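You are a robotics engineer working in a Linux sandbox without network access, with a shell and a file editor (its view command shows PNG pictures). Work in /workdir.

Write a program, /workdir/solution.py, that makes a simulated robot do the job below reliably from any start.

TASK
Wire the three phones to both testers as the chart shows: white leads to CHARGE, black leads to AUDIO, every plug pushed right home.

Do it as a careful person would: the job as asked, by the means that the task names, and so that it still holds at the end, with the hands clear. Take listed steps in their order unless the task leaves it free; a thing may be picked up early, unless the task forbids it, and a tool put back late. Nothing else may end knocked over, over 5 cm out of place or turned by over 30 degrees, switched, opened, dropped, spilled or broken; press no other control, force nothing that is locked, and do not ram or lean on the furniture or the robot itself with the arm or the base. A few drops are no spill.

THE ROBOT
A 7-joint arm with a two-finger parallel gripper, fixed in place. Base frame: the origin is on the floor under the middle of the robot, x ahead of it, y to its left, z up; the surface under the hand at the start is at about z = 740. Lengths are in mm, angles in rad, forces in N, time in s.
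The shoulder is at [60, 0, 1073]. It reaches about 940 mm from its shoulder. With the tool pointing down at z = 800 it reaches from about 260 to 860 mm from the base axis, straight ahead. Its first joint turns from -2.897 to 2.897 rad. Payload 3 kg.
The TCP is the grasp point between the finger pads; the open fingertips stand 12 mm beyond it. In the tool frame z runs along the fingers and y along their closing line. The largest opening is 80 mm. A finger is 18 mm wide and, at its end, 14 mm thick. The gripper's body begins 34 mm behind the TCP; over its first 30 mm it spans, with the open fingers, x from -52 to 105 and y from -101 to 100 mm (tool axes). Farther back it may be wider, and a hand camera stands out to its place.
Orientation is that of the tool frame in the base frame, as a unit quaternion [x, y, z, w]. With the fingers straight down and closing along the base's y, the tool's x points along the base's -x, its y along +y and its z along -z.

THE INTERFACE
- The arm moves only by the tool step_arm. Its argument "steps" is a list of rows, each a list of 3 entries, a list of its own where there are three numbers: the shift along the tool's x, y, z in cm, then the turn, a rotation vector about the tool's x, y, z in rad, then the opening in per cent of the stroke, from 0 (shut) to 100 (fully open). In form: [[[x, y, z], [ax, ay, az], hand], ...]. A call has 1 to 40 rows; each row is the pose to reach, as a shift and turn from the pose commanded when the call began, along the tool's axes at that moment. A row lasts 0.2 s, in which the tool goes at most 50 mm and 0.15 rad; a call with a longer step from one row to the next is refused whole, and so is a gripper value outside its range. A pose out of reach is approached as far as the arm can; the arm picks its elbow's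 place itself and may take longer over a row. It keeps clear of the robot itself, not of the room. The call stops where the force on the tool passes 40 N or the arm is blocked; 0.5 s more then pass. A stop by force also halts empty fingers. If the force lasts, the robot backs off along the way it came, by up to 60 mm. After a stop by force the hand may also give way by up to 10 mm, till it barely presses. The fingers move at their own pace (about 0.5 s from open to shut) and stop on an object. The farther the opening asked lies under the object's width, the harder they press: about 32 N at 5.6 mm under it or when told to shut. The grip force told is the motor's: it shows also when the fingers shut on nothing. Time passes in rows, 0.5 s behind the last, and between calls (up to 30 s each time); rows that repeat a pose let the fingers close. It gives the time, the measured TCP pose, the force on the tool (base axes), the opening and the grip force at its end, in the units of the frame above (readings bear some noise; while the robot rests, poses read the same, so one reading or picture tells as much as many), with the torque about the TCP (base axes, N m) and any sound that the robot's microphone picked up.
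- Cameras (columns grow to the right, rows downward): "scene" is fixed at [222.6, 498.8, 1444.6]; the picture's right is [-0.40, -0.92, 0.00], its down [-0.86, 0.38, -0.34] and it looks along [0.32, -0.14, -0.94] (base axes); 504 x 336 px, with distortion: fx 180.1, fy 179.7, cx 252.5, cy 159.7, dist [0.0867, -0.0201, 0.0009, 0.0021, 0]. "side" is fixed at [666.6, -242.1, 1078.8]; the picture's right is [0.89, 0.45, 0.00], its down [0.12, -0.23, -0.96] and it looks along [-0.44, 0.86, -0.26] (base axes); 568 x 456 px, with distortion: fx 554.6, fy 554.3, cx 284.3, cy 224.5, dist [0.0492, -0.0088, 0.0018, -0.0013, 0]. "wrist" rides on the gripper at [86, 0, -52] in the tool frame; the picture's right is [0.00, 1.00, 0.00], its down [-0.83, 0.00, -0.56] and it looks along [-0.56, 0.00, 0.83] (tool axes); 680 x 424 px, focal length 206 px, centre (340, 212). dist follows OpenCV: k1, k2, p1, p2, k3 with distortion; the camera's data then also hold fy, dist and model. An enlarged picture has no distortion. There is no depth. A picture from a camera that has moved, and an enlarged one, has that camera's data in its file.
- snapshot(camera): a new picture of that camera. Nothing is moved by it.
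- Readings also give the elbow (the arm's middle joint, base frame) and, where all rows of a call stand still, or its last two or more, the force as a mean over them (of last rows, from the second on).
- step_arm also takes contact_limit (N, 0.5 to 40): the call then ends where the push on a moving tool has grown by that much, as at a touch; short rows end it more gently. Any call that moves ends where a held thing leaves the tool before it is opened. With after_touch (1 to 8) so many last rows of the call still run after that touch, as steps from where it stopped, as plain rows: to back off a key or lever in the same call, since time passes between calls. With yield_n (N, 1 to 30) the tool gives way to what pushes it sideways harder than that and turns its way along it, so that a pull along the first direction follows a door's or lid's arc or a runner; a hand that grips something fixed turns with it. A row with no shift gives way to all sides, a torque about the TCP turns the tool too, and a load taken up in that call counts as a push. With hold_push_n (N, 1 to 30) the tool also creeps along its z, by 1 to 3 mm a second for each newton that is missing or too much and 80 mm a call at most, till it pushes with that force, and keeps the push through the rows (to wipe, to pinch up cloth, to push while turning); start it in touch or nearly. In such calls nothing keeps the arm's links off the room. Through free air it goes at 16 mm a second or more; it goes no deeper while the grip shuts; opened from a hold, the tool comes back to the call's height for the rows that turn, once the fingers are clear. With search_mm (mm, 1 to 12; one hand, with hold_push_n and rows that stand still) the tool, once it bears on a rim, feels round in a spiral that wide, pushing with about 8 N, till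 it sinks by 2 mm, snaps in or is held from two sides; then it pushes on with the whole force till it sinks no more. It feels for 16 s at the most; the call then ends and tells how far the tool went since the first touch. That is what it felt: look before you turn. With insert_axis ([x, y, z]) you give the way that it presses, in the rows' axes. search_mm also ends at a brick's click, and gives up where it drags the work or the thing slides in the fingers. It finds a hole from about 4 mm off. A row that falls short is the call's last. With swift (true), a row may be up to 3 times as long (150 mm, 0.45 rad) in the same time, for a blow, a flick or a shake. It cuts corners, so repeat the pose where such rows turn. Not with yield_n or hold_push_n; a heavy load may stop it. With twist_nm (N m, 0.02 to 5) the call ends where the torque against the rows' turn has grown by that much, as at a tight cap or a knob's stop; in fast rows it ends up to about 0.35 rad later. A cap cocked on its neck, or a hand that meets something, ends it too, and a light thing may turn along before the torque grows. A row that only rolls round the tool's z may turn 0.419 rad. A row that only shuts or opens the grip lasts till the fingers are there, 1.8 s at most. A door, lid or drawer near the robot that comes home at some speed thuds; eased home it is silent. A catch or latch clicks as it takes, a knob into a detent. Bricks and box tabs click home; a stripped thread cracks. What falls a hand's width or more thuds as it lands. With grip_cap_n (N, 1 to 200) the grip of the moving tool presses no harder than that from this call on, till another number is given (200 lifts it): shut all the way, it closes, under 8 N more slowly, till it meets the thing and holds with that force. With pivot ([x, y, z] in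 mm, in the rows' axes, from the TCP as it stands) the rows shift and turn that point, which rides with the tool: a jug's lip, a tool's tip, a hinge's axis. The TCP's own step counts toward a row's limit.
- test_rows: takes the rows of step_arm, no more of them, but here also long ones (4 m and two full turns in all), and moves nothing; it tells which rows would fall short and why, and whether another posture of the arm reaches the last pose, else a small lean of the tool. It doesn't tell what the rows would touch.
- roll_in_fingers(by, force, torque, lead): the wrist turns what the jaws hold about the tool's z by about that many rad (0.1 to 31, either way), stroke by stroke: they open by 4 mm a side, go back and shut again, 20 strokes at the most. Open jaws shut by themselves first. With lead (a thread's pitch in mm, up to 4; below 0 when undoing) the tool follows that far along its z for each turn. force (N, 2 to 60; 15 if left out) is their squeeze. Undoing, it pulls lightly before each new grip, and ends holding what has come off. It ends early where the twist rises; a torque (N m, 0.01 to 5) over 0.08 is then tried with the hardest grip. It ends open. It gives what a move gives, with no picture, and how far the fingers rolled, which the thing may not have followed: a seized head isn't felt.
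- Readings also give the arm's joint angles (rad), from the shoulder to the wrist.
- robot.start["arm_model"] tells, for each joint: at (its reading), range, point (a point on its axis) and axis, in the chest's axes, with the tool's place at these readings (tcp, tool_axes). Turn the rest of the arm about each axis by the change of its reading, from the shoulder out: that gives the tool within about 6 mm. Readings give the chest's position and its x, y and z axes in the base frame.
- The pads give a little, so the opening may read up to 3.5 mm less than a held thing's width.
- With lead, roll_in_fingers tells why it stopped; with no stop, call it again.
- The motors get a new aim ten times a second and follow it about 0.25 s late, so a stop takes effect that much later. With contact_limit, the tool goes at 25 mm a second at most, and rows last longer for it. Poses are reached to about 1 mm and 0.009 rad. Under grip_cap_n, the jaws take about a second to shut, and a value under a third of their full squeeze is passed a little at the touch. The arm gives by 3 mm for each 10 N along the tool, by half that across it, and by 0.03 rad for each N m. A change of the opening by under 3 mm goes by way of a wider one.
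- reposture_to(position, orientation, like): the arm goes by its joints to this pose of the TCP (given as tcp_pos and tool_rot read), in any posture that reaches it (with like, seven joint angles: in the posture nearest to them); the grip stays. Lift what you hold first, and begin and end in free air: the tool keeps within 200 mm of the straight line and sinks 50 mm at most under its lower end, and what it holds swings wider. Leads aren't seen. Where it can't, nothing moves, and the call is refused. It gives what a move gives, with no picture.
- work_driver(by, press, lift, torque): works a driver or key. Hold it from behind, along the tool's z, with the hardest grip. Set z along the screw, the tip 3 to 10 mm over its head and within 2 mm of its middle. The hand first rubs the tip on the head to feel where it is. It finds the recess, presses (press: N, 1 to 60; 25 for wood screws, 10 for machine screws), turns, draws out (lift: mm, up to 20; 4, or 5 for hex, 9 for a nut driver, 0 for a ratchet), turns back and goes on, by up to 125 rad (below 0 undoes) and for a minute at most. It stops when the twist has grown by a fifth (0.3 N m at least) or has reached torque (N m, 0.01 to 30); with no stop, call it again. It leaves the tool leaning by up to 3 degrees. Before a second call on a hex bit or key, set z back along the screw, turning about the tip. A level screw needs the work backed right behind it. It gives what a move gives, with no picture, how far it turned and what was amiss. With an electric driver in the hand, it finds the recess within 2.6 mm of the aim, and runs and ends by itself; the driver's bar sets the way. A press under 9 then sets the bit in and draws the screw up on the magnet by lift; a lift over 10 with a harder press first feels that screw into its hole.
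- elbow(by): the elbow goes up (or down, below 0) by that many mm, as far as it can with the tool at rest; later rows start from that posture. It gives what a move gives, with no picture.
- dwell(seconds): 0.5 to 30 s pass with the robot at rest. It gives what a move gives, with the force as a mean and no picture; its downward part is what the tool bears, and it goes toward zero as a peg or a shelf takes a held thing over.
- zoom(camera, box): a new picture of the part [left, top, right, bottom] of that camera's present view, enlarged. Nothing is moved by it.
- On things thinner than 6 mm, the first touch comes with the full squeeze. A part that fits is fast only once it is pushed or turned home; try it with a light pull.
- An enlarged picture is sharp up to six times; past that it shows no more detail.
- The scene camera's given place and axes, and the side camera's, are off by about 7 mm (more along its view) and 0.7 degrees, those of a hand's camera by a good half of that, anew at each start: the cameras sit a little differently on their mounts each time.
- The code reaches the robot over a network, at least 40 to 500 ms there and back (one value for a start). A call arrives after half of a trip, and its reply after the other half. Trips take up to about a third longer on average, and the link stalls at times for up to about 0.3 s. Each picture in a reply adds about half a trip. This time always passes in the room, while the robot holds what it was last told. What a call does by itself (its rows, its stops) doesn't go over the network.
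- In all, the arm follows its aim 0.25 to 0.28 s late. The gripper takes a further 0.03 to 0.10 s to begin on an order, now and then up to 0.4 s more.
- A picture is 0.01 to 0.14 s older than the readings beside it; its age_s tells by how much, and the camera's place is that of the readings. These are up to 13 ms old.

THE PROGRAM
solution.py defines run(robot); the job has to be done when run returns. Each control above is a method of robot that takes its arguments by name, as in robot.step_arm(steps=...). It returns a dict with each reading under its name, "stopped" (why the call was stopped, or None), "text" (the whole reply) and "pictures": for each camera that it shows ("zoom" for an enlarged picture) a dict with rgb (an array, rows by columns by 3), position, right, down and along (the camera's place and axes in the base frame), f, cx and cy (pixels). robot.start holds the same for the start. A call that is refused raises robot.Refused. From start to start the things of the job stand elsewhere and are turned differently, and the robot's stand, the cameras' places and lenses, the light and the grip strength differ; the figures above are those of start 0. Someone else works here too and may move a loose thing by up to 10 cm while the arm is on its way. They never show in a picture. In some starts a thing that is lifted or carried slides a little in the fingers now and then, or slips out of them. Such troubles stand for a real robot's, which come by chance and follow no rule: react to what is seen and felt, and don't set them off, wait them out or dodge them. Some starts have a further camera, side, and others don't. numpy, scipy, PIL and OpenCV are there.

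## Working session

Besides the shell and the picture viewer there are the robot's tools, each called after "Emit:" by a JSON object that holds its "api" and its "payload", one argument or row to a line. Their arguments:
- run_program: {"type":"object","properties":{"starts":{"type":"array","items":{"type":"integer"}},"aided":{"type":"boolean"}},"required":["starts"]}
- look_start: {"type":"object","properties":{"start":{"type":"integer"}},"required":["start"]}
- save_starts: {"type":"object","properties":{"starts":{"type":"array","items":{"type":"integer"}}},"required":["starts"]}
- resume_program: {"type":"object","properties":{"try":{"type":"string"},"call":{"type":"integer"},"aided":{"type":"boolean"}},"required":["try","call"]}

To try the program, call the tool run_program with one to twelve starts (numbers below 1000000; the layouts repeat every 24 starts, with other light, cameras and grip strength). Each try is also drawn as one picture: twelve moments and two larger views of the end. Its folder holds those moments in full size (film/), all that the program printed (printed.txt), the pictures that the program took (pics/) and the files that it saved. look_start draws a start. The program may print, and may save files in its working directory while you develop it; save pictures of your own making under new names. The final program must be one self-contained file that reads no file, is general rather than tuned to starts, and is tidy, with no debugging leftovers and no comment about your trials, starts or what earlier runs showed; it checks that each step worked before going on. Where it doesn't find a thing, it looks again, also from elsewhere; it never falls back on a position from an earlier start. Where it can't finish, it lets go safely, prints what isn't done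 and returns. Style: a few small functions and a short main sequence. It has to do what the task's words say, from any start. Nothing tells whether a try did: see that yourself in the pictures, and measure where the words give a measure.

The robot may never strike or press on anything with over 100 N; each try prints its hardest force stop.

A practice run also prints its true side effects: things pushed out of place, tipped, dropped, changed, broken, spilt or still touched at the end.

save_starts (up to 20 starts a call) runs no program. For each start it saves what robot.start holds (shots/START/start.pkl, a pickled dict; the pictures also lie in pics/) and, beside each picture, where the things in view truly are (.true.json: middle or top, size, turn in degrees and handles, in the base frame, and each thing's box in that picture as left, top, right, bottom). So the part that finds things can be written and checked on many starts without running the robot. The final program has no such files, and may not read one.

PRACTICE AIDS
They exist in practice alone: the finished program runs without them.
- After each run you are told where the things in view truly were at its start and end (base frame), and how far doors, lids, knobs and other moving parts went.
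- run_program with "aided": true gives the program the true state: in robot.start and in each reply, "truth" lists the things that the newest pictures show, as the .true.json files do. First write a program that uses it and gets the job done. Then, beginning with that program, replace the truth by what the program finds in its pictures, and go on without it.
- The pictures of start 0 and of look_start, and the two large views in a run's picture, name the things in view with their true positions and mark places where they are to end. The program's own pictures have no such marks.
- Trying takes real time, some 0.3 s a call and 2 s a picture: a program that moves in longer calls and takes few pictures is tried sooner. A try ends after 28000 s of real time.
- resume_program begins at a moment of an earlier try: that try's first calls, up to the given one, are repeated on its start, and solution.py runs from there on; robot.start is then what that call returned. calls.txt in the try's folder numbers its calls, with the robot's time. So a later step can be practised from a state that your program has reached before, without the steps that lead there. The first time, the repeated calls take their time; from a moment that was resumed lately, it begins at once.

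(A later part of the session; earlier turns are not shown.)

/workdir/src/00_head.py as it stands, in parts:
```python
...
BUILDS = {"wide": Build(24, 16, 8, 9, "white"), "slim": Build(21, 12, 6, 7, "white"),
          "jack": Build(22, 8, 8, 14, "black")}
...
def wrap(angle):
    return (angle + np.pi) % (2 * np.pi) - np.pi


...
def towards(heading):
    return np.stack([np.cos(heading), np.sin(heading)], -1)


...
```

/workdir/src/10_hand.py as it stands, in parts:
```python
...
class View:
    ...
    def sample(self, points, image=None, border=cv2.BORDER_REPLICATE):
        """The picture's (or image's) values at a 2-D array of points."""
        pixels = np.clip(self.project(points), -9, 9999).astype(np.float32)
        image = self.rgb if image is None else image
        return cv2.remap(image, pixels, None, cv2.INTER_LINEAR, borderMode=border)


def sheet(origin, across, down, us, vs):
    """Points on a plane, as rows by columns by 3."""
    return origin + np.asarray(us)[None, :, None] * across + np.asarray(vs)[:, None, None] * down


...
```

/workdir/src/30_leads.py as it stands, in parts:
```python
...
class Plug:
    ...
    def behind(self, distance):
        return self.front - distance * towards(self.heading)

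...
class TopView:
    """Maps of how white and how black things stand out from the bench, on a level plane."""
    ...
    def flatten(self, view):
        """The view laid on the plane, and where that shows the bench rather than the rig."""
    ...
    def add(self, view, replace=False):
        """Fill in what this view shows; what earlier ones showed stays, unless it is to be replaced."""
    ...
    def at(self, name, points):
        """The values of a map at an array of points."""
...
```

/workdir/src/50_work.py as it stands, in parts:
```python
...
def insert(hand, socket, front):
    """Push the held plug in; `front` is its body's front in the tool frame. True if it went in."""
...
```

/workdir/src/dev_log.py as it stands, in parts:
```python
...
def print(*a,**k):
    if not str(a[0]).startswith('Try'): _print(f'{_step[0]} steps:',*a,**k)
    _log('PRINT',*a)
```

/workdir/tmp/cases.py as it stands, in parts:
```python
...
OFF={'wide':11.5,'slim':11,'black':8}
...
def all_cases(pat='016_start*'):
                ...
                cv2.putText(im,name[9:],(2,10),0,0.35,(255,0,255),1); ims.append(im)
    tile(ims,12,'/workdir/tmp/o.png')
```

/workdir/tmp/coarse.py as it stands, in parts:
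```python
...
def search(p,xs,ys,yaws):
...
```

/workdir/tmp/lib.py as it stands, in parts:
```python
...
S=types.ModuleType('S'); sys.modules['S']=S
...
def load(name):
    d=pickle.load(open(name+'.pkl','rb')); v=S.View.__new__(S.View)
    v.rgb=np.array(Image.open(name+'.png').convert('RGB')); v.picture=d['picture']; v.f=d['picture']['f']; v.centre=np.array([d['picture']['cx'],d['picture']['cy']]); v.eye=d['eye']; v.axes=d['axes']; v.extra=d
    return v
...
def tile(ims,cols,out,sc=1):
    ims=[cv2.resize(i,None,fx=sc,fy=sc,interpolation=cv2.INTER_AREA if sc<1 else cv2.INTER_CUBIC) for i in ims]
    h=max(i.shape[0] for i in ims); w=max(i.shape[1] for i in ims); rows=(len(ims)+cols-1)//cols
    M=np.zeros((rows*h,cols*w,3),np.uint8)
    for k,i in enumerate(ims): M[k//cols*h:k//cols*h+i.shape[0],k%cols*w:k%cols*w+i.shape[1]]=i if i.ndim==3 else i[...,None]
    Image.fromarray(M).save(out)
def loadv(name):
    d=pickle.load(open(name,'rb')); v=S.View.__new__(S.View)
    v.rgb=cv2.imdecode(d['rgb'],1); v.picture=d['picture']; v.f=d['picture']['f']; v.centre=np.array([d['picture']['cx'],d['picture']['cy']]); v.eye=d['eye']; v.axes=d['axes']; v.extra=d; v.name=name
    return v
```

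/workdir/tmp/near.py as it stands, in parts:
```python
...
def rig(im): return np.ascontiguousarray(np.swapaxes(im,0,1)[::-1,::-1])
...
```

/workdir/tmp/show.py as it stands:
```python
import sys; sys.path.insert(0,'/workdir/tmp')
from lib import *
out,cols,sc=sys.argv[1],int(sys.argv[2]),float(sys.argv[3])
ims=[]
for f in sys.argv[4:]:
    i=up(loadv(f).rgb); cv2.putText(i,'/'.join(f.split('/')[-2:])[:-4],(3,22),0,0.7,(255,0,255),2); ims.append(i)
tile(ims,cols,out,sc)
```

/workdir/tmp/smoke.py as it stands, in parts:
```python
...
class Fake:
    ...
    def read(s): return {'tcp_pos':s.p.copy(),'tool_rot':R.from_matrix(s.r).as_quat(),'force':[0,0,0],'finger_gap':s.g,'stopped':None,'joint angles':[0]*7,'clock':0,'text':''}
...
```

```bash
cd /workdir && cp -r src src_v2 && cat > tmp/exact.py <<'EOF'
import sys; sys.path.insert(0,'/workdir/tmp')
from cases import *
from collections import defaultdict
B=S.BUILDS
def scores(top,kind,fronts,headings,zs,margin,P):
    build=B[kind]; ahead,left=S.towards(headings),S.towards(headings+np.pi/2)
    eye=top.eye
    scale=((eye[2]-top.z)/(eye[2]-zs))[:,None,None]
    bulge=build.height*(fronts-eye[:2])/(eye[2]-zs)[:,None]
    gu,gv=P['bu']*abs((bulge*ahead).sum(1))[:,None]+P['g'],P['bv']*abs((bulge*left).sum(1))[:,None]+P['g']
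    def mean(us,vs,du=0,dv=0):
        u,v=(a.ravel() for a in np.meshgrid(us,vs)); u,v=u+du*gu,v+dv*np.sign(v)*gv
        pts=fronts[:,None]+u[...,None]*ahead[:,None]+v[...,None]*left[:,None]
        return top.at(build.colour,eye[:2]+(pts-eye[:2])*scale).mean(1)
    half,back=build.width/2,-build.length
    along,across=np.linspace(back+3,-3,6),[-half+1.5,half-1.5]
    body=mean(along,[-half+margin,0,half-margin],0,1)
    sides=mean(along,[-half-margin,half+margin],0,1)
    edge=[-half+P['e'],half-P['e']]
    nose=mean([-margin],across+[0],1)-mean([margin,3.5],edge,1,1)
    sh=[-max(half-1.5,4.2),max(half-1.5,4.2)]
    tail=mean([back+margin],across,-1)-mean([back-margin,back-5],sh,-1,1)
    stub=mean(back-np.array([2,6,10,14,18]),[0])
    beyond=mean(build.tip+np.array([2,5,8]),[-1.5,1.5],1)
    return np.sqrt(stub)*body*(0.45*(body-sides)+0.3*nose+0.25*tail-0.2*beyond).clip(0)
def fit(tops,kind,front,heading,z,shifts,turns,zs,margin,P,eye=None):
    g=np.stack(np.meshgrid(shifts,shifts,turns,zs),-1).reshape(-1,4)
    half=B[kind].length/2; H=heading+g[:,2]; Zs=z+g[:,3]
    mid=front-half*S.towards(heading)
    mid=mid if eye is None else eye[:2]+(mid-eye[:2])*((eye[2]-Zs)/(eye[2]-z))[:,None]
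    F=mid+g[:,:2]+half*S.towards(H)
    s=np.mean([scores(t,kind,F,H,Zs,margin,P) for t in tops],0); k=s.argmax()
    return s[k],kind,F[k],H[k],Zs[k]
def exact(plug,views,P):
    tops=[]
    for v in views:
        t=S.TopView(plug.behind(45)-120,plug.behind(45)+120,0.5,3.5).add(v); t.eye=v.eye; tops.append(t)
    eye=np.array([-200,0,305.]); out=[]
    for kind in (k for k,b in B.items() if b.colour==B[plug.kind].colour):
        f=fit(tops,kind,plug.front,plug.heading,4,np.arange(-6,6.1,1.5),np.arange(-0.18,0.2,0.06),np.arange(0,31,5),1.6,P,eye)
        f=fit(tops,*f[1:],np.arange(-1.5,1.6,0.5),np.arange(-0.06,0.07,0.03),np.arange(-3,3.1,1.5),1.0,P)
        f=fit(tops,*f[1:],np.arange(-0.6,0.7,0.2),np.arange(-0.03,0.04,0.01),np.arange(-1,1.1,0.5),P['m'],P)
        out.append(f)
    return sorted(out,key=lambda f:-f[0])
if __name__=='__main__':
    C=all_cases(); P=dict(bu=0.4,bv=0.3,g=0.3,e=0.7,m=0.7); P.update({a.split('=')[0]:float(a.split('=')[1]) for a in sys.argv[1:] if '=' in a})
    E=defaultdict(list); t0=time.time()
    for name,plug,views,t in C:
        out=exact(plug,views,P); s,kind,F,H,z=out[0]
        if t is None:
            if '-v' in sys.argv: print(name,'no truth',kind,round(s,2),round(z,1))
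            continue
        k,f,hd,tz,tilt=t
        if abs(S.wrap(H-hd))>2: f=f-2*OFF[{'jack':'black'}.get(k,k)]*S.towards(hd); hd=hd+np.pi
        e=[(F-f)@S.towards(hd),(F-f)@S.towards(hd+np.pi/2),np.degrees(S.wrap(H-hd)),z-tz,s,s-out[-1][0]]
        if kind!=k or max(map(abs,e[:2]))>1.8 or abs(e[2])>4 or abs(e[3])>2.5 or s<0.6: print(name,k,kind,np.array(e),'z',round(tz,1),'tilt',tilt)
        else: E[k].append(e)
    for k,e in E.items(): print(k,len(e),'mean',np.mean(e,0),'sd',np.std(e,0))
    print((time.time()-t0)/len(C))
EOF
python3 tmp/exact.py -v
```

```text
016_start1:1 wide slim [-3.3   0.73  1.74  4.11  0.64  0.12] z 3.9 tilt 90
016_start1:4 wide slim [-1.53 -2.13 -1.7   1.11  0.64  0.12] z 3.9 tilt 90
016_start1:5 slim slim [-0.2   0.39 -0.26 -1.39  0.58  0.33] z 2.9 tilt 90
016_start1:7 no truth jack 0.76 3.5
016_start1:10 slim slim [-0.61  0.59  1.02  0.11  0.57  0.29] z 2.9 tilt 90
016_start1:12 slim slim [-0.15  0.69  0.88  0.11  0.57  0.34] z 2.9 tilt 90
016_start1:13 wide slim [-2.4  -1.95 -2.7   3.11  0.61  0.13] z 3.9 tilt 90
016_start1:14 no truth jack 0.79 5.0
016_start1:15 no truth jack 0.76 4.5
016_start1:16 wide slim [-1.94  0.49  0.02  6.11  0.56  0.08] z 3.9 tilt 90
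016_start1:19 wide slim [-1.93 -2.07 -4.56  2.11  0.57  0.02] z 3.9 tilt 90
016_start1:21 wide slim [-2.99 -1.95 -3.41  0.61  0.48  0.08] z 3.9 tilt 90
016_start1:22 wide slim [-2.59 -2.9  -2.55  1.11  0.6   0.08] z 3.9 tilt 90
016_start10:1 jack jack [-0.58  0.85  0.03 -3.69  0.78  0.  ] z 6.2 tilt 90
016_start10:6 jack jack [-0.95  0.58  0.31 -3.19  0.74  0.  ] z 6.2 tilt 90
016_start10:7 jack jack [ 0.07  0.24  0.31 -3.19  0.71  0.  ] z 6.2 tilt 90
016_start10:11 wide wide [-0.53  0.89  1.03 -3.19  0.7   0.18] z 6.2 tilt 90
016_start10:13 no truth jack 0.78 2.0
016_start10:14 no truth jack 0.69 1.5
016_start10:15 no truth jack 0.77 2.5
016_start11:1 wide slim [-0.69  0.17  1.52  4.69  0.66  0.1 ] z 3.8 tilt 90
016_start11:2 wide slim [-0.47  0.04  0.95  4.19  0.63  0.09] z 3.8 tilt 90
016_start11:5 wide slim [-0.87  0.14  1.52  5.19  0.66  0.13] z 3.8 tilt 90
016_start11:6 slim slim [ 1.41  0.38 -0.05 -0.81  0.59  0.32] z 2.8 tilt 90
016_start11:7 wide slim [-1.16  0.7   2.39  4.69  0.66  0.23] z 3.8 tilt 90
016_start11:8 wide slim [-0.86  0.68  1.82  4.19  0.68  0.2 ] z 3.8 tilt 90
016_start11:9 wide slim [-1.24  0.56  2.1   4.69  0.66  0.2 ] z 3.8 tilt 90
016_start11:12 wide slim [-0.28  0.28  2.1   4.19  0.61  0.  ] z 3.8 tilt 90
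016_start11:13 wide slim [ 0.45 -1.63 -0.62  1.19  0.72  0.29] z 3.8 tilt 90
016_start11:14 slim slim [ 0.5   0.01 -0.05  0.19  0.57  0.35] z 2.8 tilt 90
016_start11:15 wide slim [-0.95  1.33  2.1   3.69  0.68  0.25] z 3.8 tilt 90
016_start11:16 wide slim [-5.61  1.14  0.52  7.19  0.7   0.17] z 3.8 tilt 90
016_start11:17 wide slim [-0.9   1.64  2.1   2.69  0.67  0.19] z 3.8 tilt 90
016_start11:18 wide slim [ 1.42 -2.28 -0.91 -0.81  0.63  0.07] z 3.8 tilt 90
016_start11:19 wide slim [-0.92  1.85  2.67  2.69  0.68  0.19] z 3.8 tilt 90
016_start11:20 wide slim [ 0.78 -2.18 -0.62 -0.31  0.64  0.07] z 3.8 tilt 90
016_start11:21 wide slim [-0.89  1.54  1.52  2.69  0.66  0.17] z 3.8 tilt 90
016_start11:22 wide slim [-3.61  0.8   0.52  5.19  0.67  0.11] z 3.8 tilt 90
016_start12:4 wide slim [-1.31  1.19  3.72  2.94  0.6   0.03] z 3.6 tilt 90
016_start12:5 no truth jack 0.69 3.0
016_start12:8 wide slim [-1.28  0.86  2.01  3.94  0.63  0.08] z 3.6 tilt 90
016_start12:10 wide slim [ 0.59 -2.45 -1.72 -0.06  0.62  0.03] z 3.6 tilt 90
016_start12:13 wide slim [-2.01 -0.42 -0.14  5.94  0.61  0.03] z 3.6 tilt 90
016_start12:15 slim slim [-0.07  0.    1.44  0.94  0.53  0.28] z 3.6 tilt 85
016_start12:17 wide slim [-1.18  1.83  0.29  1.94  0.6   0.05] z 3.6 tilt 90
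016_start12:19 wide wide [-0.57  0.18  4.15 -2.56  0.76  0.18] z 6.6 tilt 76
016_start2:9 no truth jack 0.71 2.5
016_start2:10 no truth jack 0.64 3.0
016_start3:3 no truth jack 0.75 2.0
016_start3:4 no truth jack 0.74 3.5
016_start3:7 jack jack [ 0.07  0.46 -9.27 -1.62  0.42  0.  ] z 4.1 tilt 90
016_start3:8 slim slim [ 2.5  -0.01 -1.86  0.88  0.8   0.46] z 3.1 tilt 90
016_start3:10 no truth jack 0.29 2.5
016_start3:11 jack jack [-18.83  -2.35 -33.01  -2.62   0.21   0.  ] z 4.1 tilt 90
016_start3:12 no truth jack 0.35 9.0
016_start3:13 jack jack [ 0.28  0.22 -2.71 -4.62  0.58  0.  ] z 5.1 tilt 85
016_start3:14 no truth jack 0.33 0.0
016_start3:15 wide slim [-0.45 -2.11 -0.42  0.88  0.58  0.04] z 4.1 tilt 90
016_start3:16 wide wide [ 2.15  0.27  2.87 -0.62  0.61  0.04] z 5.1 tilt 82
016_start3:17 slim slim [-0.39 -0.06  0.29  1.38  0.57  0.2 ] z 3.1 tilt 90
016_start3:20 jack jack [ 0.14  1.16  1.15 -2.62  0.66  0.  ] z 4.1 tilt 90
016_start4:1 wide wide [ 0.57  0.17 -0.25  0.07  0.56  0.  ] z 3.9 tilt 90
016_start4:2 wide slim [-3.06  0.62  1.03  6.07  0.63  0.09] z 3.9 tilt 90
016_start4:5 wide slim [-2.99  0.22  0.46  6.07  0.58  0.09] z 3.9 tilt 90
016_start4:6 no truth jack 0.73 2.5
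016_start4:7 no truth jack 0.7 3.0
016_start4:8 wide slim [-2.84 -1.52 -0.54  5.57  0.72  0.22] z 3.9 tilt 90
016_start4:9 wide slim [-3.36 -1.39 -0.69  5.57  0.59  0.07] z 3.9 tilt 90
016_start4:13 wide slim [-2.4   1.27  1.6   4.07  0.6   0.06] z 3.9 tilt 90
016_start4:14 wide slim [-3.12 -1.51  0.03  6.07  0.73  0.22] z 3.9 tilt 90
016_start4:15 wide slim [-2.18  0.92  1.32  3.57  0.6   0.04] z 3.9 tilt 90
016_start4:16 slim slim [ 0.23 -0.92  0.6   1.57  0.52  0.25] z 2.9 tilt 90
016_start4:17 wide slim [-2.18  0.04  0.9   4.07  0.7   0.19] z 3.9 tilt 90
016_start4:18 wide slim [-2.63 -1.21 -0.83  5.57  0.59  0.1 ] z 3.9 tilt 90
016_start4:19 wide slim [-2.83 -1.36 -1.41  4.57  0.63  0.06] z 3.9 tilt 90
016_start4:20 slim slim [ 2.24 -0.05  1.32  0.07  0.63  0.36] z 2.9 tilt 90
016_start4:21 slim slim [ 0.07  0.05  2.46 -4.43  0.62  0.33] z 5.9 tilt 77
016_start5:1 wide slim [-3.38 -0.65  0.26  5.64  0.57  0.01] z 4.4 tilt 90
016_start5:2 wide slim [-0.85 -2.41 -1.02  0.14  0.59  0.01] z 4.4 tilt 90
016_start5:4 slim slim [-0.42 -1.92 -1.74  4.14  0.55  0.28] z 3.4 tilt 90
016_start5:12 no truth jack 0.62 2.0
016_start5:20 no truth jack 0.32 0.0
016_start6:1 wide slim [-1.79 -0.54  1.55  6.76  0.63  0.09] z 2.7 tilt 90
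016_start6:2 slim slim [-0.64 -0.56 -0.16  2.76  0.48  0.23] z 1.7 tilt 90
016_start6:3 no truth jack 0.72 3.0
016_start6:4 no truth jack 0.72 3.0
016_start6:5 no truth jack 0.75 4.5
016_start6:6 no truth jack 0.71 3.0
016_start6:9 no truth jack 0.14 15.0
016_start6:10 no truth jack 0.23 3.0
016_start6:11 no truth jack 0.26 2.0
016_start6:12 no truth jack 0.3 10.0
016_start6:13 no truth jack 0.25 10.5
016_start6:14 no truth jack 0.16 12.5
016_start6:15 no truth jack 0.2 10.5
016_start6:16 no truth jack 0.21 7.0
016_start6:17 slim slim [ 2.01 -1.16 -1.16  0.76  0.65  0.33] z 1.7 tilt 90
016_start6:19 wide slim [-1.95  0.9   3.27  5.26  0.57  0.2 ] z 2.7 tilt 90
016_start6:21 wide slim [-3.42  1.8   0.85  9.26  0.56  0.05] z 3.7 tilt 86
016_start6:22 wide slim [-3.69  2.67  0.98 11.26  0.59  0.02] z 3.7 tilt 86
016_start7:10 jack jack [-0.39  0.25  2.62 -0.2   0.59  0.  ] z 3.7 tilt 90
016_start7:14 no truth jack 0.71 2.5
016_start7:15 no truth jack 0.73 2.5
016_start7:16 no truth jack 0.68 3.0
016_start7:17 no truth jack 0.47 1.0
016_start7:18 no truth jack 0.67 5.0
016_start7:19 no truth jack 0.57 4.0
016_start7:20 no truth jack 0.55 4.5
016_start7:21 no truth jack 0.57 6.0
016_start7:22 no truth jack 0.6 4.5
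016_start8:4 wide slim [-3.    3.02  3.36  1.92  0.66  0.02] z 4.1 tilt 90
016_start8:7 wide slim [-2.91 -2.15 -4.23  0.42  0.67  0.2 ] z 4.1 tilt 90
016_start8:9 wide slim [-3.23 -2.21 -4.52  0.92  0.65  0.21] z 4.1 tilt 90
016_start8:12 wide slim [-2.68 -1.72 -2.37  0.92  0.65  0.2 ] z 4.1 tilt 90
016_start8:13 wide slim [-3.19 -2.19 -3.08  0.92  0.64  0.09] z 4.1 tilt 90
016_start8:14 wide slim [-2.89 -1.76 -3.67  0.42  0.64  0.08] z 4.1 tilt 88
016_start8:15 wide slim [-0.86  0.48  1.06  5.42  0.59  0.05] z 5.1 tilt 89
016_start8:16 no truth jack 0.68 2.0
016_start8:17 wide slim [ 0.14 -1.04 -0.66  0.42  0.62  0.06] z 5.1 tilt 89
016_start8:18 wide slim [-0.9   0.82  0.5   4.92  0.6   0.06] z 5.1 tilt 89
016_start8:19 wide slim [-2.55 -2.24 -3.95  0.42  0.62  0.1 ] z 5.1 tilt 89
016_start8:20 wide slim [-1.3   0.8   1.06  5.92  0.57  0.07] z 5.1 tilt 89
016_start8:21 no truth jack 0.66 2.5
016_start8:22 wide slim [ 0.15 -1.88 -3.09 -0.58  0.45  0.11] z 5.1 tilt 89
016_start9:3 no truth jack 0.65 2.5
016_start9:4 no truth jack 0.64 3.0
016_start9:5 no truth jack 0.58 3.0
016_start9:6 no truth jack 0.6 2.0
016_start9:7 no truth jack 0.52 1.5
016_start9:14 wide slim [-3.23  1.54  2.31  3.24  0.66  0.27] z 3.8 tilt 90
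016_start9:15 wide slim [-0.9   0.47  0.74  6.24  0.42  0.04] z 3.8 tilt 90
016_start9:17 wide wide [-0.09 -0.22  0.33 -0.76  0.5   0.13] z 3.8 tilt 90
016_start9:19 wide slim [ 0.17 -1.83 -2.83 -0.76  0.52  0.11] z 8.8 tilt 98
016_start9:20 wide slim [ 0.37 -2.17 -0.27  0.74  0.61  0.1 ] z 3.8 tilt 90
016_start9:21 wide wide [-0.51  0.11  0.3   0.74  0.52  0.01] z 3.8 tilt 90
jack 45 mean [-0.17  0.59  0.73 -1.2   0.72  0.  ] sd [0.55 0.48 0.63 0.71 0.04 0.  ]
slim 27 mean [ 0.07  0.04 -0.21  0.05  0.7   0.4 ] sd [0.51 0.56 0.81 1.06 0.04 0.05]
wide 26 mean [ 0.3   0.29  0.64 -0.15  0.69  0.12] sd [0.68 0.56 1.38 1.24 0.04 0.05]
0.4257307431216915
```

```bash
cd /workdir && cat > tmp/t1.py <<'EOF'
import sys; sys.path.insert(0,'/workdir/tmp')
from cases import *
C={c[0][9:]:c for c in all_cases()}
ims=[]
for n in sys.argv[1:]:
    name,plug,views,t=C[n]
    for v in views:
        top=S.TopView(plug.behind(45)-120,plug.behind(45)+120,0.5,3.5).add(v)
        a,l=np.r_[S.towards(t[2]),0],np.r_[S.towards(t[2]+np.pi/2),0]
        P=S.sheet(np.r_[t[1],3.5],-l,-a,np.arange(-17,17,0.25),np.arange(-15,40,0.25))
        for im in (v.sample(P),np.uint8(255*np.dstack([top.at(S.BUILDS[t[0]].colour,P[...,:2])]*3))):
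            b=S.BUILDS[t[0]]; cv2.rectangle(im,(int(68-b.width*2),60),(int(68+b.width*2),60+b.length*4),(255,0,0),1)
            cv2.putText(im,n,(2,10),0,0.35,(255,0,255),1); ims.append(im)
tile(ims,12,'/workdir/tmp/o.png')
EOF
python3 tmp/t1.py 1:1 11:1 11:16 4:8 8:7 9:15 2:1 6:1 1:5 6:2 10:1 3:20
```

```text
(no output)
```

View /workdir/tmp/o.png

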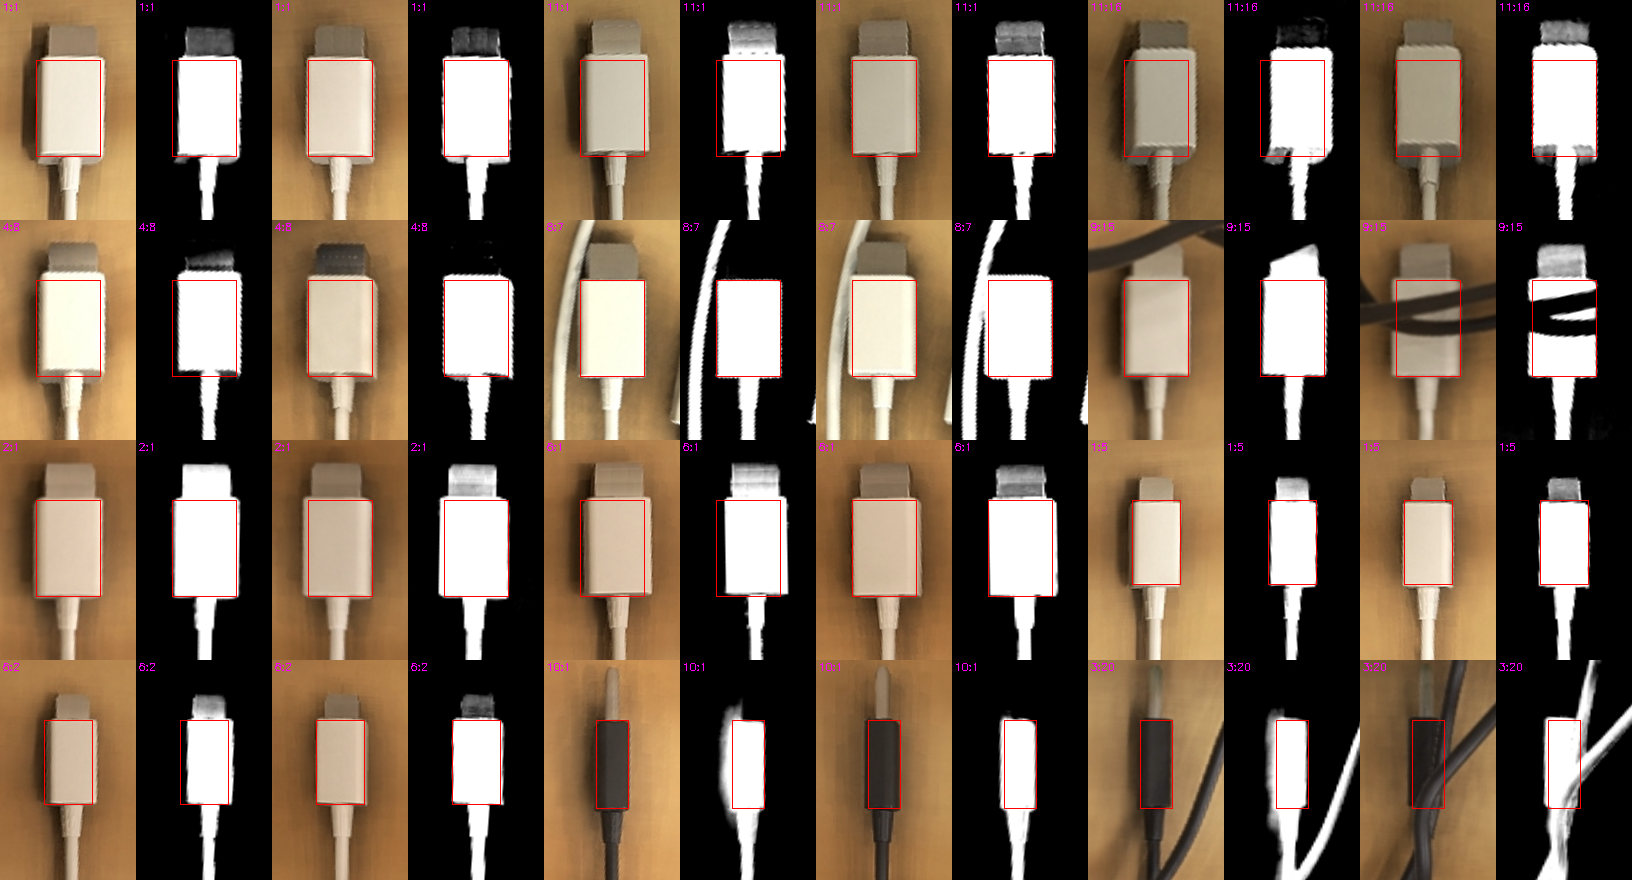

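```bash
cd /workdir && python3 - <<'EOF'
import re
s=open('tmp/exact.py').read()
a=s.index('def scores'); b=s.index('def fit(')
s=s[:a]+'''def scores(top,kind,fronts,headings,zs,margin,P):
    build=B[kind]; ahead,left=S.towards(headings)[:,None],S.towards(headings+np.pi/2)[:,None]
    eye=top.eye
    rise=P['r']*build.height*(kind!='jack')
    def mean(us,vs,drop=0.0):
        u,v=(a.reshape(-1,1) for a in np.meshgrid(us,vs))
        pts=fronts[:,None]+u*ahead+v*left
        return top.at(build.colour,eye[:2]+(pts-eye[:2])*((eye[2]-top.z)/(eye[2]-zs-rise+drop))[:,None,None]).mean(1)
    def clear(us,vs):
        return np.minimum(mean(us,vs),mean(us,vs,P['d']*build.height))
    half,back=build.width/2+P['g'],-build.length
    along,across=np.linspace(back+3,-3,6),[-half+1.5,half-1.5]
    body=mean(along,[-half+margin,0,half-margin])
    sides=(clear(along,[-half-margin])+clear(along,[half+margin]))/2
    edge=[-half+P['e'],half-P['e']]
    nose=mean([-margin],across+[0])-clear([margin+P['g'],3.5],edge)
    sh=[-max(half-1.5,4.2),max(half-1.5,4.2)]
    tail=mean([back+margin],across)-clear([back-margin-P['g'],back-5],sh)
    stub=mean(back-np.array([2,6,10,14,18]),[0],rise)
    beyond=mean(build.tip+np.array([2,5,8]),[-1.5,1.5])
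    return np.sqrt(stub)*body*(0.45*(body-sides)+0.3*nose+0.25*tail-0.2*beyond).clip(0)
'''+s[b:]
s=s.replace("P=dict(bu=0.4,bv=0.3,g=0.3,e=0.7,m=0.7)","P=dict(r=0.4,d=0.7,g=0.0,e=0.5,m=0.8)")
open('tmp/exact.py','w').write(s)
EOF
python3 tmp/exact.py
```

```text
016_start10:5 slim slim [ 0.07 -0.41 -0.97 -2.69  1.    0.67] z 6.2 tilt 85
016_start10:11 wide wide [-0.62  0.29  1.03 -2.69  1.    0.44] z 6.2 tilt 90
016_start12:18 wide wide [-0.75  1.42  5.87 -0.56  1.    0.48] z 6.6 tilt 76
016_start12:19 wide wide [-0.82  1.92  5.87 -0.56  0.99  0.47] z 6.6 tilt 76
016_start3:7 jack jack [ -1.89  -0.87 -13.85  -1.62   0.49   0.  ] z 4.1 tilt 90
016_start3:11 jack jack [-20.34  -0.92 -33.58  -0.62   0.28   0.  ] z 4.1 tilt 90
016_start3:13 jack jack [ 0.57 -0.08 -3.28 -1.12  0.58  0.  ] z 5.1 tilt 85
016_start9:19 wide wide [-0.46 -1.07 -3.41 -1.26  0.59  0.04] z 8.8 tilt 98
wide 89 mean [-0.09 -0.13  0.37 -0.49  0.95  0.35] sd [0.69 0.56 1.05 0.79 0.08 0.09]
jack 50 mean [0.13 0.45 0.41 0.62 0.88 0.  ] sd [0.64 0.47 0.92 0.91 0.1  0.  ]
slim 40 mean [ 0.03 -0.13  0.18 -0.07  0.99  0.63] sd [0.61 0.66 0.9  0.92 0.04 0.05]
0.5130858820395409
```

```bash
cd /workdir && python3 tmp/exact.py m=0.45 g=0.1 -v | awk '/no truth/{printf "%s:%s@%s ", substr($1,10), $5, $6; next} {print}'
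```

```text
1:7:0.67@2.0 1:14:0.76@7.5 1:15:0.71@6.0 016_start1:21 wide wide [-0.68  0.23  0.6  -1.39  0.6   0.13] z 3.9 tilt 90
016_start10:3 wide wide [-0.9   0.02  0.31 -3.19  0.93  0.37] z 6.2 tilt 90
016_start10:4 slim slim [-0.22  0.3  -0.4  -2.69  0.93  0.61] z 5.2 tilt 90
016_start10:5 slim slim [ 0.07 -0.31 -0.4  -2.69  0.93  0.63] z 6.2 tilt 85
016_start10:8 wide wide [-0.36 -0.6  -0.69 -3.19  0.92  0.41] z 6.2 tilt 90
016_start10:11 wide wide [-0.52  0.49  1.03 -3.19  0.93  0.39] z 6.2 tilt 90
016_start10:12 slim slim [-0.7  -0.22 -0.69 -2.69  0.91  0.63] z 5.2 tilt 90
10:13:0.72@3.5 10:14:0.61@4.5 10:15:0.64@3.5 016_start11:16 wide wide [-1.92 -0.35 -0.05  2.19  0.62  0.01] z 3.8 tilt 90
12:5:0.92@4.0 016_start12:18 wide wide [-0.72  1.18  4.72 -1.06  0.94  0.49] z 6.6 tilt 76
016_start12:19 wide wide [-0.77  1.48  4.72 -1.06  0.92  0.45] z 6.6 tilt 76
016_start12:20 wide wide [-0.82  1.15  4.15 -1.06  0.92  0.45] z 6.6 tilt 76
016_start12:21 wide wide [-0.33  0.96  4.43 -2.06  0.93  0.54] z 6.6 tilt 76
016_start12:22 wide wide [-0.72  1.18  4.72 -1.06  0.95  0.55] z 6.6 tilt 76
2:9:0.87@4.5 2:10:0.92@4.5 3:3:0.66@4.5 3:4:0.66@6.0 016_start3:7 jack jack [ -2.13  -0.63 -13.28  -1.62   0.44   0.  ] z 4.1 tilt 90
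3:10:0.33@4.5 016_start3:11 jack jack [-20.49  -0.53 -33.01  -0.12   0.23   0.  ] z 4.1 tilt 90
3:12:0.34@10.0 016_start3:13 jack jack [ 0.32  0.46 -0.99 -0.12  0.47  0.  ] z 5.1 tilt 85
3:14:0.37@1.5 016_start3:19 jack jack [ 0.35  0.29 -1.    0.38  0.6   0.  ] z 4.1 tilt 89
4:6:0.84@4.5 4:7:0.87@4.5 016_start4:21 slim slim [ 0.36  1.06  3.6  -3.43  0.89  0.53] z 5.9 tilt 77
5:12:0.88@4.5 5:20:0.43@9.0 6:3:0.93@4.5 6:4:0.57@6.0 6:5:0.62@6.0 6:6:0.74@6.0 6:9:0.19@31.0 6:10:0.28@3.0 6:11:0.29@4.5 6:12:0.33@11.0 6:13:0.29@10.5 6:14:0.1@8.5 6:15:0.23@8.5 6:16:0.25@8.0 016_start6:19 wide wide [ 0.43 -0.76  1.55  0.76  0.57  0.05] z 2.7 tilt 90
7:14:0.82@4.5 7:15:0.88@4.5 7:16:0.9@4.5 7:17:0.47@7.5 7:18:0.73@6.5 7:19:0.62@5.0 7:20:0.57@5.0 7:21:0.62@5.0 7:22:0.6@7.5 016_start8:12 wide slim [-3.4  -1.53 -1.8   0.42  0.59  0.05] z 4.1 tilt 90
8:16:0.59@1.5 8:21:0.89@4.0 016_start8:22 wide wide [ 0.14  0.07  0.92 -1.08  0.48  0.02] z 5.1 tilt 89
9:3:0.84@4.0 9:4:0.53@5.5 9:5:0.8@4.0 9:6:0.68@3.5 9:7:0.87@4.0 016_start9:15 wide wide [ 0.12  0.1  -0.41 -0.76  0.59  0.21] z 3.8 tilt 90
016_start9:19 wide slim [-0.26 -2.97 -6.27 -0.76  0.49  0.03] z 8.8 tilt 98
wide 78 mean [ 0.02 -0.14  0.1  -0.77  0.81  0.26] sd [0.74 0.53 0.79 0.84 0.08 0.11]
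jack 49 mean [0.03 0.2  0.09 0.46 0.82 0.  ] sd [0.61 0.47 0.66 0.91 0.08 0.  ]
slim 37 mean [ 0.17 -0.19 -0.03 -0.35  0.86  0.55] sd [0.65 0.54 0.64 0.71 0.06 0.06]
0.5375861865768106
```

```bash
cd /workdir && python3 tmp/show.py tmp/o.png 3 0.75 $(ls runs/016_start1/v09_*seat.pkl runs/016_start3/v04_*seat.pkl runs/016_start5/v11_*seat.pkl runs/016_start6/v06_*seat.pkl runs/016_start12/v05_*seat.pkl runs/016_start2/v09_*seat.pkl)
```

```text
(no output)
```

View /workdir/tmp/o.png

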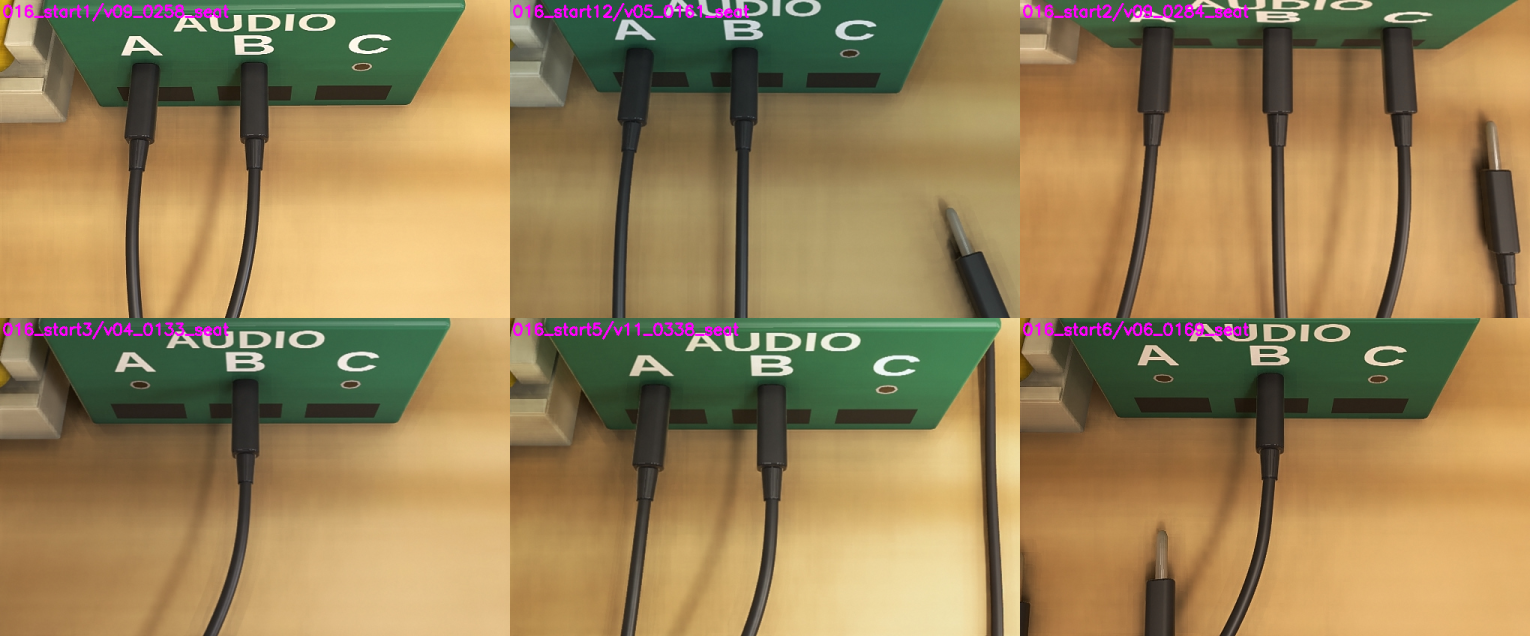

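```bash
cd /workdir && cat > tmp/seat.py <<'EOF'
import sys; sys.path.insert(0,'/workdir/tmp')
from cases import *
import re
def seat_cases(pat):
    out=[]
    for d in sorted(glob.glob('/workdir/runs/'+pat)):
        files=sorted(glob.glob(d+'/v*_seat.pkl'),key=lambda f:int(f.split('_')[-2]))
        logs=re.findall(r'\*\* seat \[(\w)(\S+)\] (\S+)(.*)',open(d+'/log.txt').read())
        if len(files)!=len(logs): print('mismatch',d,len(files),len(logs)); continue
        for f,l in zip(files,logs):
            m=re.search(r'front \[(.*?)\] z(\S+)',l[3])
            out.append((f,({'w':'wide','s':'slim','j':'jack'}[l[0]],float(l[1])),l[2],m and (np.array(m[1].split(),float),float(m[2]))))
    return out
if __name__=='__main__':
    ims=[]
    C=seat_cases('016_start*'); print(len(C), np.unique([round((-30-loadv(c[0]).eye[0])/170,1) for c in C],return_counts=True))
    for f,socket,got,t in [c for c in C if c[2]=='None'][::3][:10]:
        v=loadv(f); top=S.TopView((-100,socket[1]-50),(0,socket[1]+50),0.25,35).add(v)
        ims+= [rig(top.flatten(v)[0]),rig(np.uint8(255*np.dstack([top.maps['white'],top.maps['black'],1-top.maps['seen']])))]
    tile(ims,8,'/workdir/tmp/o.png',0.5)
EOF
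python3 tmp/seat.py
```

```text
330 (array([0. , 0.2, 0.3, 0.4, 0.5]), array([142,  51, 107,  24,   6]))
```

View /workdir/tmp/o.png

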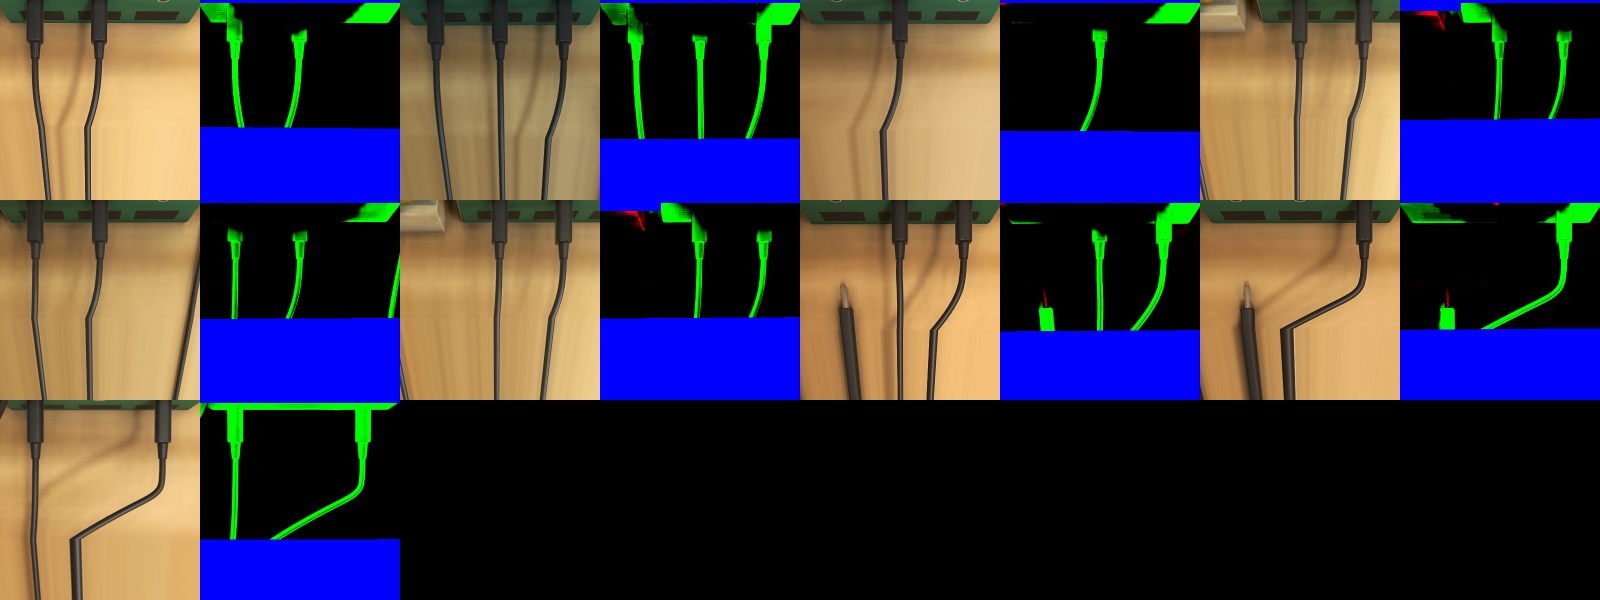

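```bash
cd /workdir && grep -B2 -A2 "STOP stopped in row [0-9]*: the force on the tool passed" runs/016_start{4,5,8,9,10,7}/log.txt | grep -v TEXT | cut -c14-200 | sed 's/J \[[^]]*\]//; s/step_a //; s/log.txt//; s/the force on the tool passed its limit//' | head -70
```

```text
t4/-361 t628 n3  pos [-90.2  68.2  25.3] h5 F [ 0.4 -0.1 -0.1] gap 22.9   
t4/-362 t631 n7 contact=3 pos [-90.1  68.4  12.2] h5 F [-0.4  0.6  2.5] gap 22.9   
t4/:363 t632 n5  pos [-90.3  68.5  12.2] h5 F [-1.1 -0.4 -0.1] gap 15.0  STOP stopped in row 1:  
t4/-** gripped True gap 15.0 above -0.3  TRUE wide front [-76.5  69.9] z4.9 h5 tilt91
t4/-365 t635 n8  pos [-89.9  68.2  79.4] h5 F [ 0.2 -0.6 -0.3] gap 14.8   

t5/-240 t404 n3  pos [ -97.5 -167.6   24.5] h-12 F [-0.   0.1  0.1] gap 14.8   
t5/-241 t406 n7 contact=3 pos [ -96.4 -167.    12.6] h-12 F [ 0.1 -0.1  0.3] gap 14.8  touch 
t5/:242 t407 n5  pos [ -96.8 -167.2   12.9] h-12 F [-0.1  0.3  1.3] gap 10.6  STOP stopped in row 1: the force on the tool passed its l
t5/-!! pinch: the fingers shut to 10.6 mm
t5/-PRINT Trying again: the fingers shut to 10.6 mm

t8/-293 t503 n3  pos [-114.5   69.9   24.3] h11 F [-0.2 -0.1  0.1] gap 27.2   
t8/-294 t505 n7 contact=3 pos [-114.2   70.3   14.6] h11 F [0.1 0.8 0.8] gap 27.2  touch 
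t8/:295 t507 n5  pos [-112.8   69.8   20.4] h11 F [ 0.1 -0.   0. ] gap 1.5  STOP stopped in row 1: the force on the tool passed its lim
t8/-!! pinch: the fingers shut to 1.5 mm
t8/-PRINT Trying again: the fingers shut to 1.5 mm

t8/-** hold 1.2s aside [-91.  43.  12.] h42 lean 0.0 w31.7 entry [0. 0.] clutter 1
t8/-329 t563 n10  pos [-90.7  42.9  24.8] h42 F [ 0.5  0.2 -0.1] gap 38.8   
t8/:330 t565 n7 contact=3 pos [-90.9  43.6  12.5] h42 F [ 0.7 -0.1 -0.3] gap 38.8  STOP stopped in row 7: the force on the tool passed 
t8/-331 t567 n5  pos [-91.   43.7  12.6] h42 F [-0.   0.1  0. ] gap 15.2   
t8/-** gripped True gap 15.2 above 0.1  TRUE wide front [-80.8  53.3] z7.1 h43 tilt88

t9/-88 t128 n3  pos [-164.8 -203.6   25.4] h-9 F [ 0.1 -0.2  0.4] gap 15.3   
t9/-89 t129 n3  pos [-165.6 -203.4   24.5] h-9 F [ 0.1  0.  -0.2] gap 15.3   
t9/:90 t131 n7 contact=3 pos [-165.8 -203.1   12.2] h-9 F [ 0.5  0.2 -0.4] gap 15.3  STOP stopped in row 7: the force on the tool passe
t9/-91 t133 n5  pos [-165.7 -203.1   12.4] h-9 F [ 0.3 -0.2 -0.2] gap 7.1   
t9/-** gripped True gap 7.1 above -0.1 

t9/-274 t389 n4  pos [-132.8   10.8   99.6] h61 F [ 8.6  0.4 -4.1] gap 34.0   
t9/-===== step 11 call 274 seated [j62] [j-24] [j-110] [j-166] [j-198] [j-230] y 0
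t9/:275 t392 n11  pos [-122.4   -0.3  182.2] h12 F [  8.1   0.5 -10.2] gap 0.0  STOP stopped in row 9: the force on the tool passed its
t9/-276 t393 n1  pos [-118.9   -0.6  192.4] h12 F [ 18.2   0.6 -24.5] gap 0.0   
t9/-277 t394 repost n0 like=[1.  0.2 0.  2.2 0.  0.8 0.2] pos [-120.2   -3.3  190.6] h6 F [ 15.8   2.7 -19.9] gap 0.0  STOP the force on the t
t9/:278 t395 n4  pos [-122.7   -7.2  202.7] h3 F [ 4.  -9.6 -4.7] gap 0.0  STOP stopped in row 2: the force on the tool passed its limi
t9/-!! survey: the arm fell short (stopped in row 2:  at 48 N (the readings are from after the stop); the commanded pose is now the measured o

t10/-30 t57 n7  pos [-99.6 -51.4  24.9] h7 F [ 0.1  0.3 -0.3] gap 15.1   
t10/-31 t58 n3  pos [-97.4 -50.7  25.4] h7 F [-0.  -0.1  0.1] gap 15.1   
t10/:32 t61 n7 contact=3 pos [-97.1 -51.2  14.8] h7 F [-0.  -1.  -0.1] gap 15.1  STOP stopped in row 7: the force on the tool passed it
t10/-33 t63 n5  pos [-96.3 -51.2  14.9] h7 F [0.3 0.1 0. ] gap 7.0   
t10/-** gripped True gap 7.0 above 2.4  TRUE black front [-83.5 -49.8] z6.2 h7 tilt90

t7/-** gripped True gap 6.9 above -1.8 
t7/-** set_aside j(-129,-116,108|43)
t7/:454 t785 n17  pos [ -95.  -198.9   24.3] h64 F [ 1.6 -0.6  2.4] gap 6.9  STOP stopped in row 10: the force on the tool passed its l
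t7/-!! set_aside: the arm fell short (stopped in row 10:  at 40 N (the readings are from after the stop); the commanded pose is now the measur
t7/-PRINT Trying again: the arm fell short (stopped in row 10:  at 40 N (the readings are from after the stop); the commanded pose is now the 
```

```bash
cd /workdir && ls shots | head -30 | tr '\n' ' '; python3 - <<'EOF'
import json,glob
for f in sorted(glob.glob('/workdir/shots/*/pics/*scene.true.json'))[:1]:
    T=json.load(open(f)); T=T if isinstance(T,list) else T.get('things',T)
    for t in T:
        if 'lead' not in t['name'] and 'plug' not in t['name']: print({k:v for k,v in t.items() if k!='box'})
EOF
grep -h "TEXT" runs/016_start*/log.txt | grep -o "heard: [a-z, ]*" | sort | uniq -c; grep -h "STOP" runs/016_start*/log.txt | grep -o "STOP.*" | sed 's/[0-9]\+/N/g' | sort | uniq -c
```

```text
0 1 10 11 12 13 14 15 16 17 18 19 2 20 21 22 23 3 4 5 6 7 8 9       1 heard: pop
      3 heard: pop 
      1 heard: pop, thud 
      6 heard: snap
    107 heard: snap 
     13 STOP stopped in row N: it sank and bears again, or is held from two sides; the commanded pose is now the measured one 
     14 STOP stopped in row N: the force on the tool passed its limit at N N (the readings are from after the stop); the commanded pose is now the measured one 
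      1 STOP stopped in row N: the held thing left the tool; the commanded pose is now the measured one 
      2 STOP the force on the tool passed its limit at N N (the readings are from after the stop); the commanded pose is now the measured one 
```

```bash
cd /workdir && ls shots/0 shots/0/pics; python3 - <<'EOF'
import json,glob,collections
seen=collections.OrderedDict(); zs=set()
for f in sorted(glob.glob('/workdir/shots/*/**/*.true.json',recursive=True)):
    T=json.load(open(f)); T=T if isinstance(T,list) else T.get('things',T)
    for t in T:
        if 'lead' not in t['name'] and 'plug' not in t['name']: seen.setdefault(t['name'],[]).append(t)
for n,l in seen.items(): print(n,len(l),{k:v for k,v in l[0].items() if k not in('box','name')}, sorted({(t.get('centre') or t.get('top'))[2] for t in l}))
EOF
grep -B6 -A3 "held thing left" runs/016_start*/log.txt | cut -c6-200 | sed 's/J \[[^]]*\]//; s/step_a //'
```

```text
shots/0:
pics
start.pkl

shots/0/pics:
000_scene.json
000_scene.png
000_scene.true.json
000_side.json
000_side.png
000_side.true.json
000_wrist.json
000_wrist.png
000_wrist.true.json
016_start6/log.txt-112 t195 n5  pos [ -84.5 -212.8  132.7] h-0 F [ 0.4 -0.4 -0.2] gap 0.0   
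016_start6/log.txt-** exact 0.6s j(-135,-202,-63|65) [-135.1 -202.1] z 9.5 
016_start6/log.txt-** hold 1.8s aside [-142. -190.   18.] h-63 lean 0.0 w8.0 entry [ 6. -6.] clutter 2
016_start6/log.txt-114 t201 n13  pos [-135.4 -195.5   30.4] h-63 F [ 0.4 -0.  -0.3] gap 15.2   
016_start6/log.txt-115 t202 n4  pos [-141.8 -190.2   30.6] h-63 F [-0.2 -0.1 -0. ] gap 15.2   
016_start6/log.txt-116 t205 n7 contact=3 pos [-141.7 -189.1   16.2] h-63 F [ 0.1 -0.1 -0.7] gap 15.2   
016_start6/log.txt:117 t206 n5  pos [-140.9 -189.2   20.3] h-63 F [-0.1  1.2  7.1] gap 0.0  STOP stopped in row 3: the held thing left the tool; the c
016_start6/log.txt-!! pinch: the fingers shut to 0.0 mm
016_start6/log.txt-PRINT Trying again: the fingers shut to 0.0 mm
016_start6/log.txt-118 t208 n3  pos [-140.9 -189.2   20.5] h-63 F [-0.1 -0.1  0.5] gap 3.9   
```

```bash
cd /workdir && head -c 1500 shots/0/pics/000_scene.true.json; echo; python3 - <<'EOF'
import json,glob,collections
seen=collections.Counter()
for f in sorted(glob.glob('/workdir/shots/*/pics/*.true.json')):
    T=json.load(open(f)); T=T if isinstance(T,list) else T.get('things',T)
    for t in T: seen[t['name']]+=1
print(seen)
EOF
python3 tmp/show.py tmp/o.png 2 1 runs/016_start2/v00_0008_x.pkl runs/016_start2/v00_0010_x.pkl
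```

```text
{"time_s": 0.0, "things": [{"name": "white usb lead", "centre": [69.0, 596.0, 743.0], "corners": [[138.0, 680.0, 743.0], [111.0, 697.0, 744.0], [8.0, 528.0, 742.0], [33.0, 509.0, 742.0]], "top_z": 745.0, "box": [212, 275, 277, 299]}, {"name": "wide white plug", "centre": [120.0, 713.0, 744.0], "size": [16.0, 8.0, 41.0], "yaw": -30.0, "tilt": 90, "foot_top_z": [740.0, 748.0], "box": [200, 283, 213, 291]}, {"name": "slim white plug", "centre": [148.0, 693.0, 743.0], "size": [12.0, 6.0, 36.0], "yaw": -37.0, "tilt": 90, "foot_top_z": [740.0, 746.0], "box": [205, 271, 215, 277]}, {"name": "white usb lead", "centre": [98.0, 587.0, 744.0], "corners": [[177.0, 661.0, 744.0], [13.0, 553.0, 744.0], [29.0, 525.0, 747.0], [201.0, 629.0, 743.0]], "top_z": 747.0, "box": [216, 248, 272, 300]}, {"name": "wide white plug", "centre": [192.0, 672.0, 744.0], "size": [16.0, 8.0, 41.0], "yaw": -56.0, "tilt": 90, "foot_top_z": [740.0, 748.0], "box": [206, 252, 217, 262]}, {"name": "slim white plug", "centre": [215.0, 637.0, 743.0], "size": [12.0, 6.0, 36.0], "yaw": -58.0, "tilt": 90, "foot_top_z": [740.0, 746.0], "box": [215, 241, 223, 249]}, {"name": "white usb lead", "centre": [172.0, 467.0, 742.0], "corners": [[248.0, 544.0, 744.0], [88.0, 429.0, 742.0], [105.0, 402.0, 742.0], [274.0, 511.0, 743.0]], "top_z": 744.0, "box": [240, 213, 294, 257]}, {"name": "wide white plug", "centre": [264.0, 555.0, 744.0], "size": [16.0, 8.0, 41.0], "yaw": -56.0, "tilt": 90, "foot_top_z": [740.0, 748.0], "box": [
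Counter({'black plug': 294, 'white usb lead': 216, 'black audio lead': 216, 'wide white plug': 213, 'slim white plug': 213})
```

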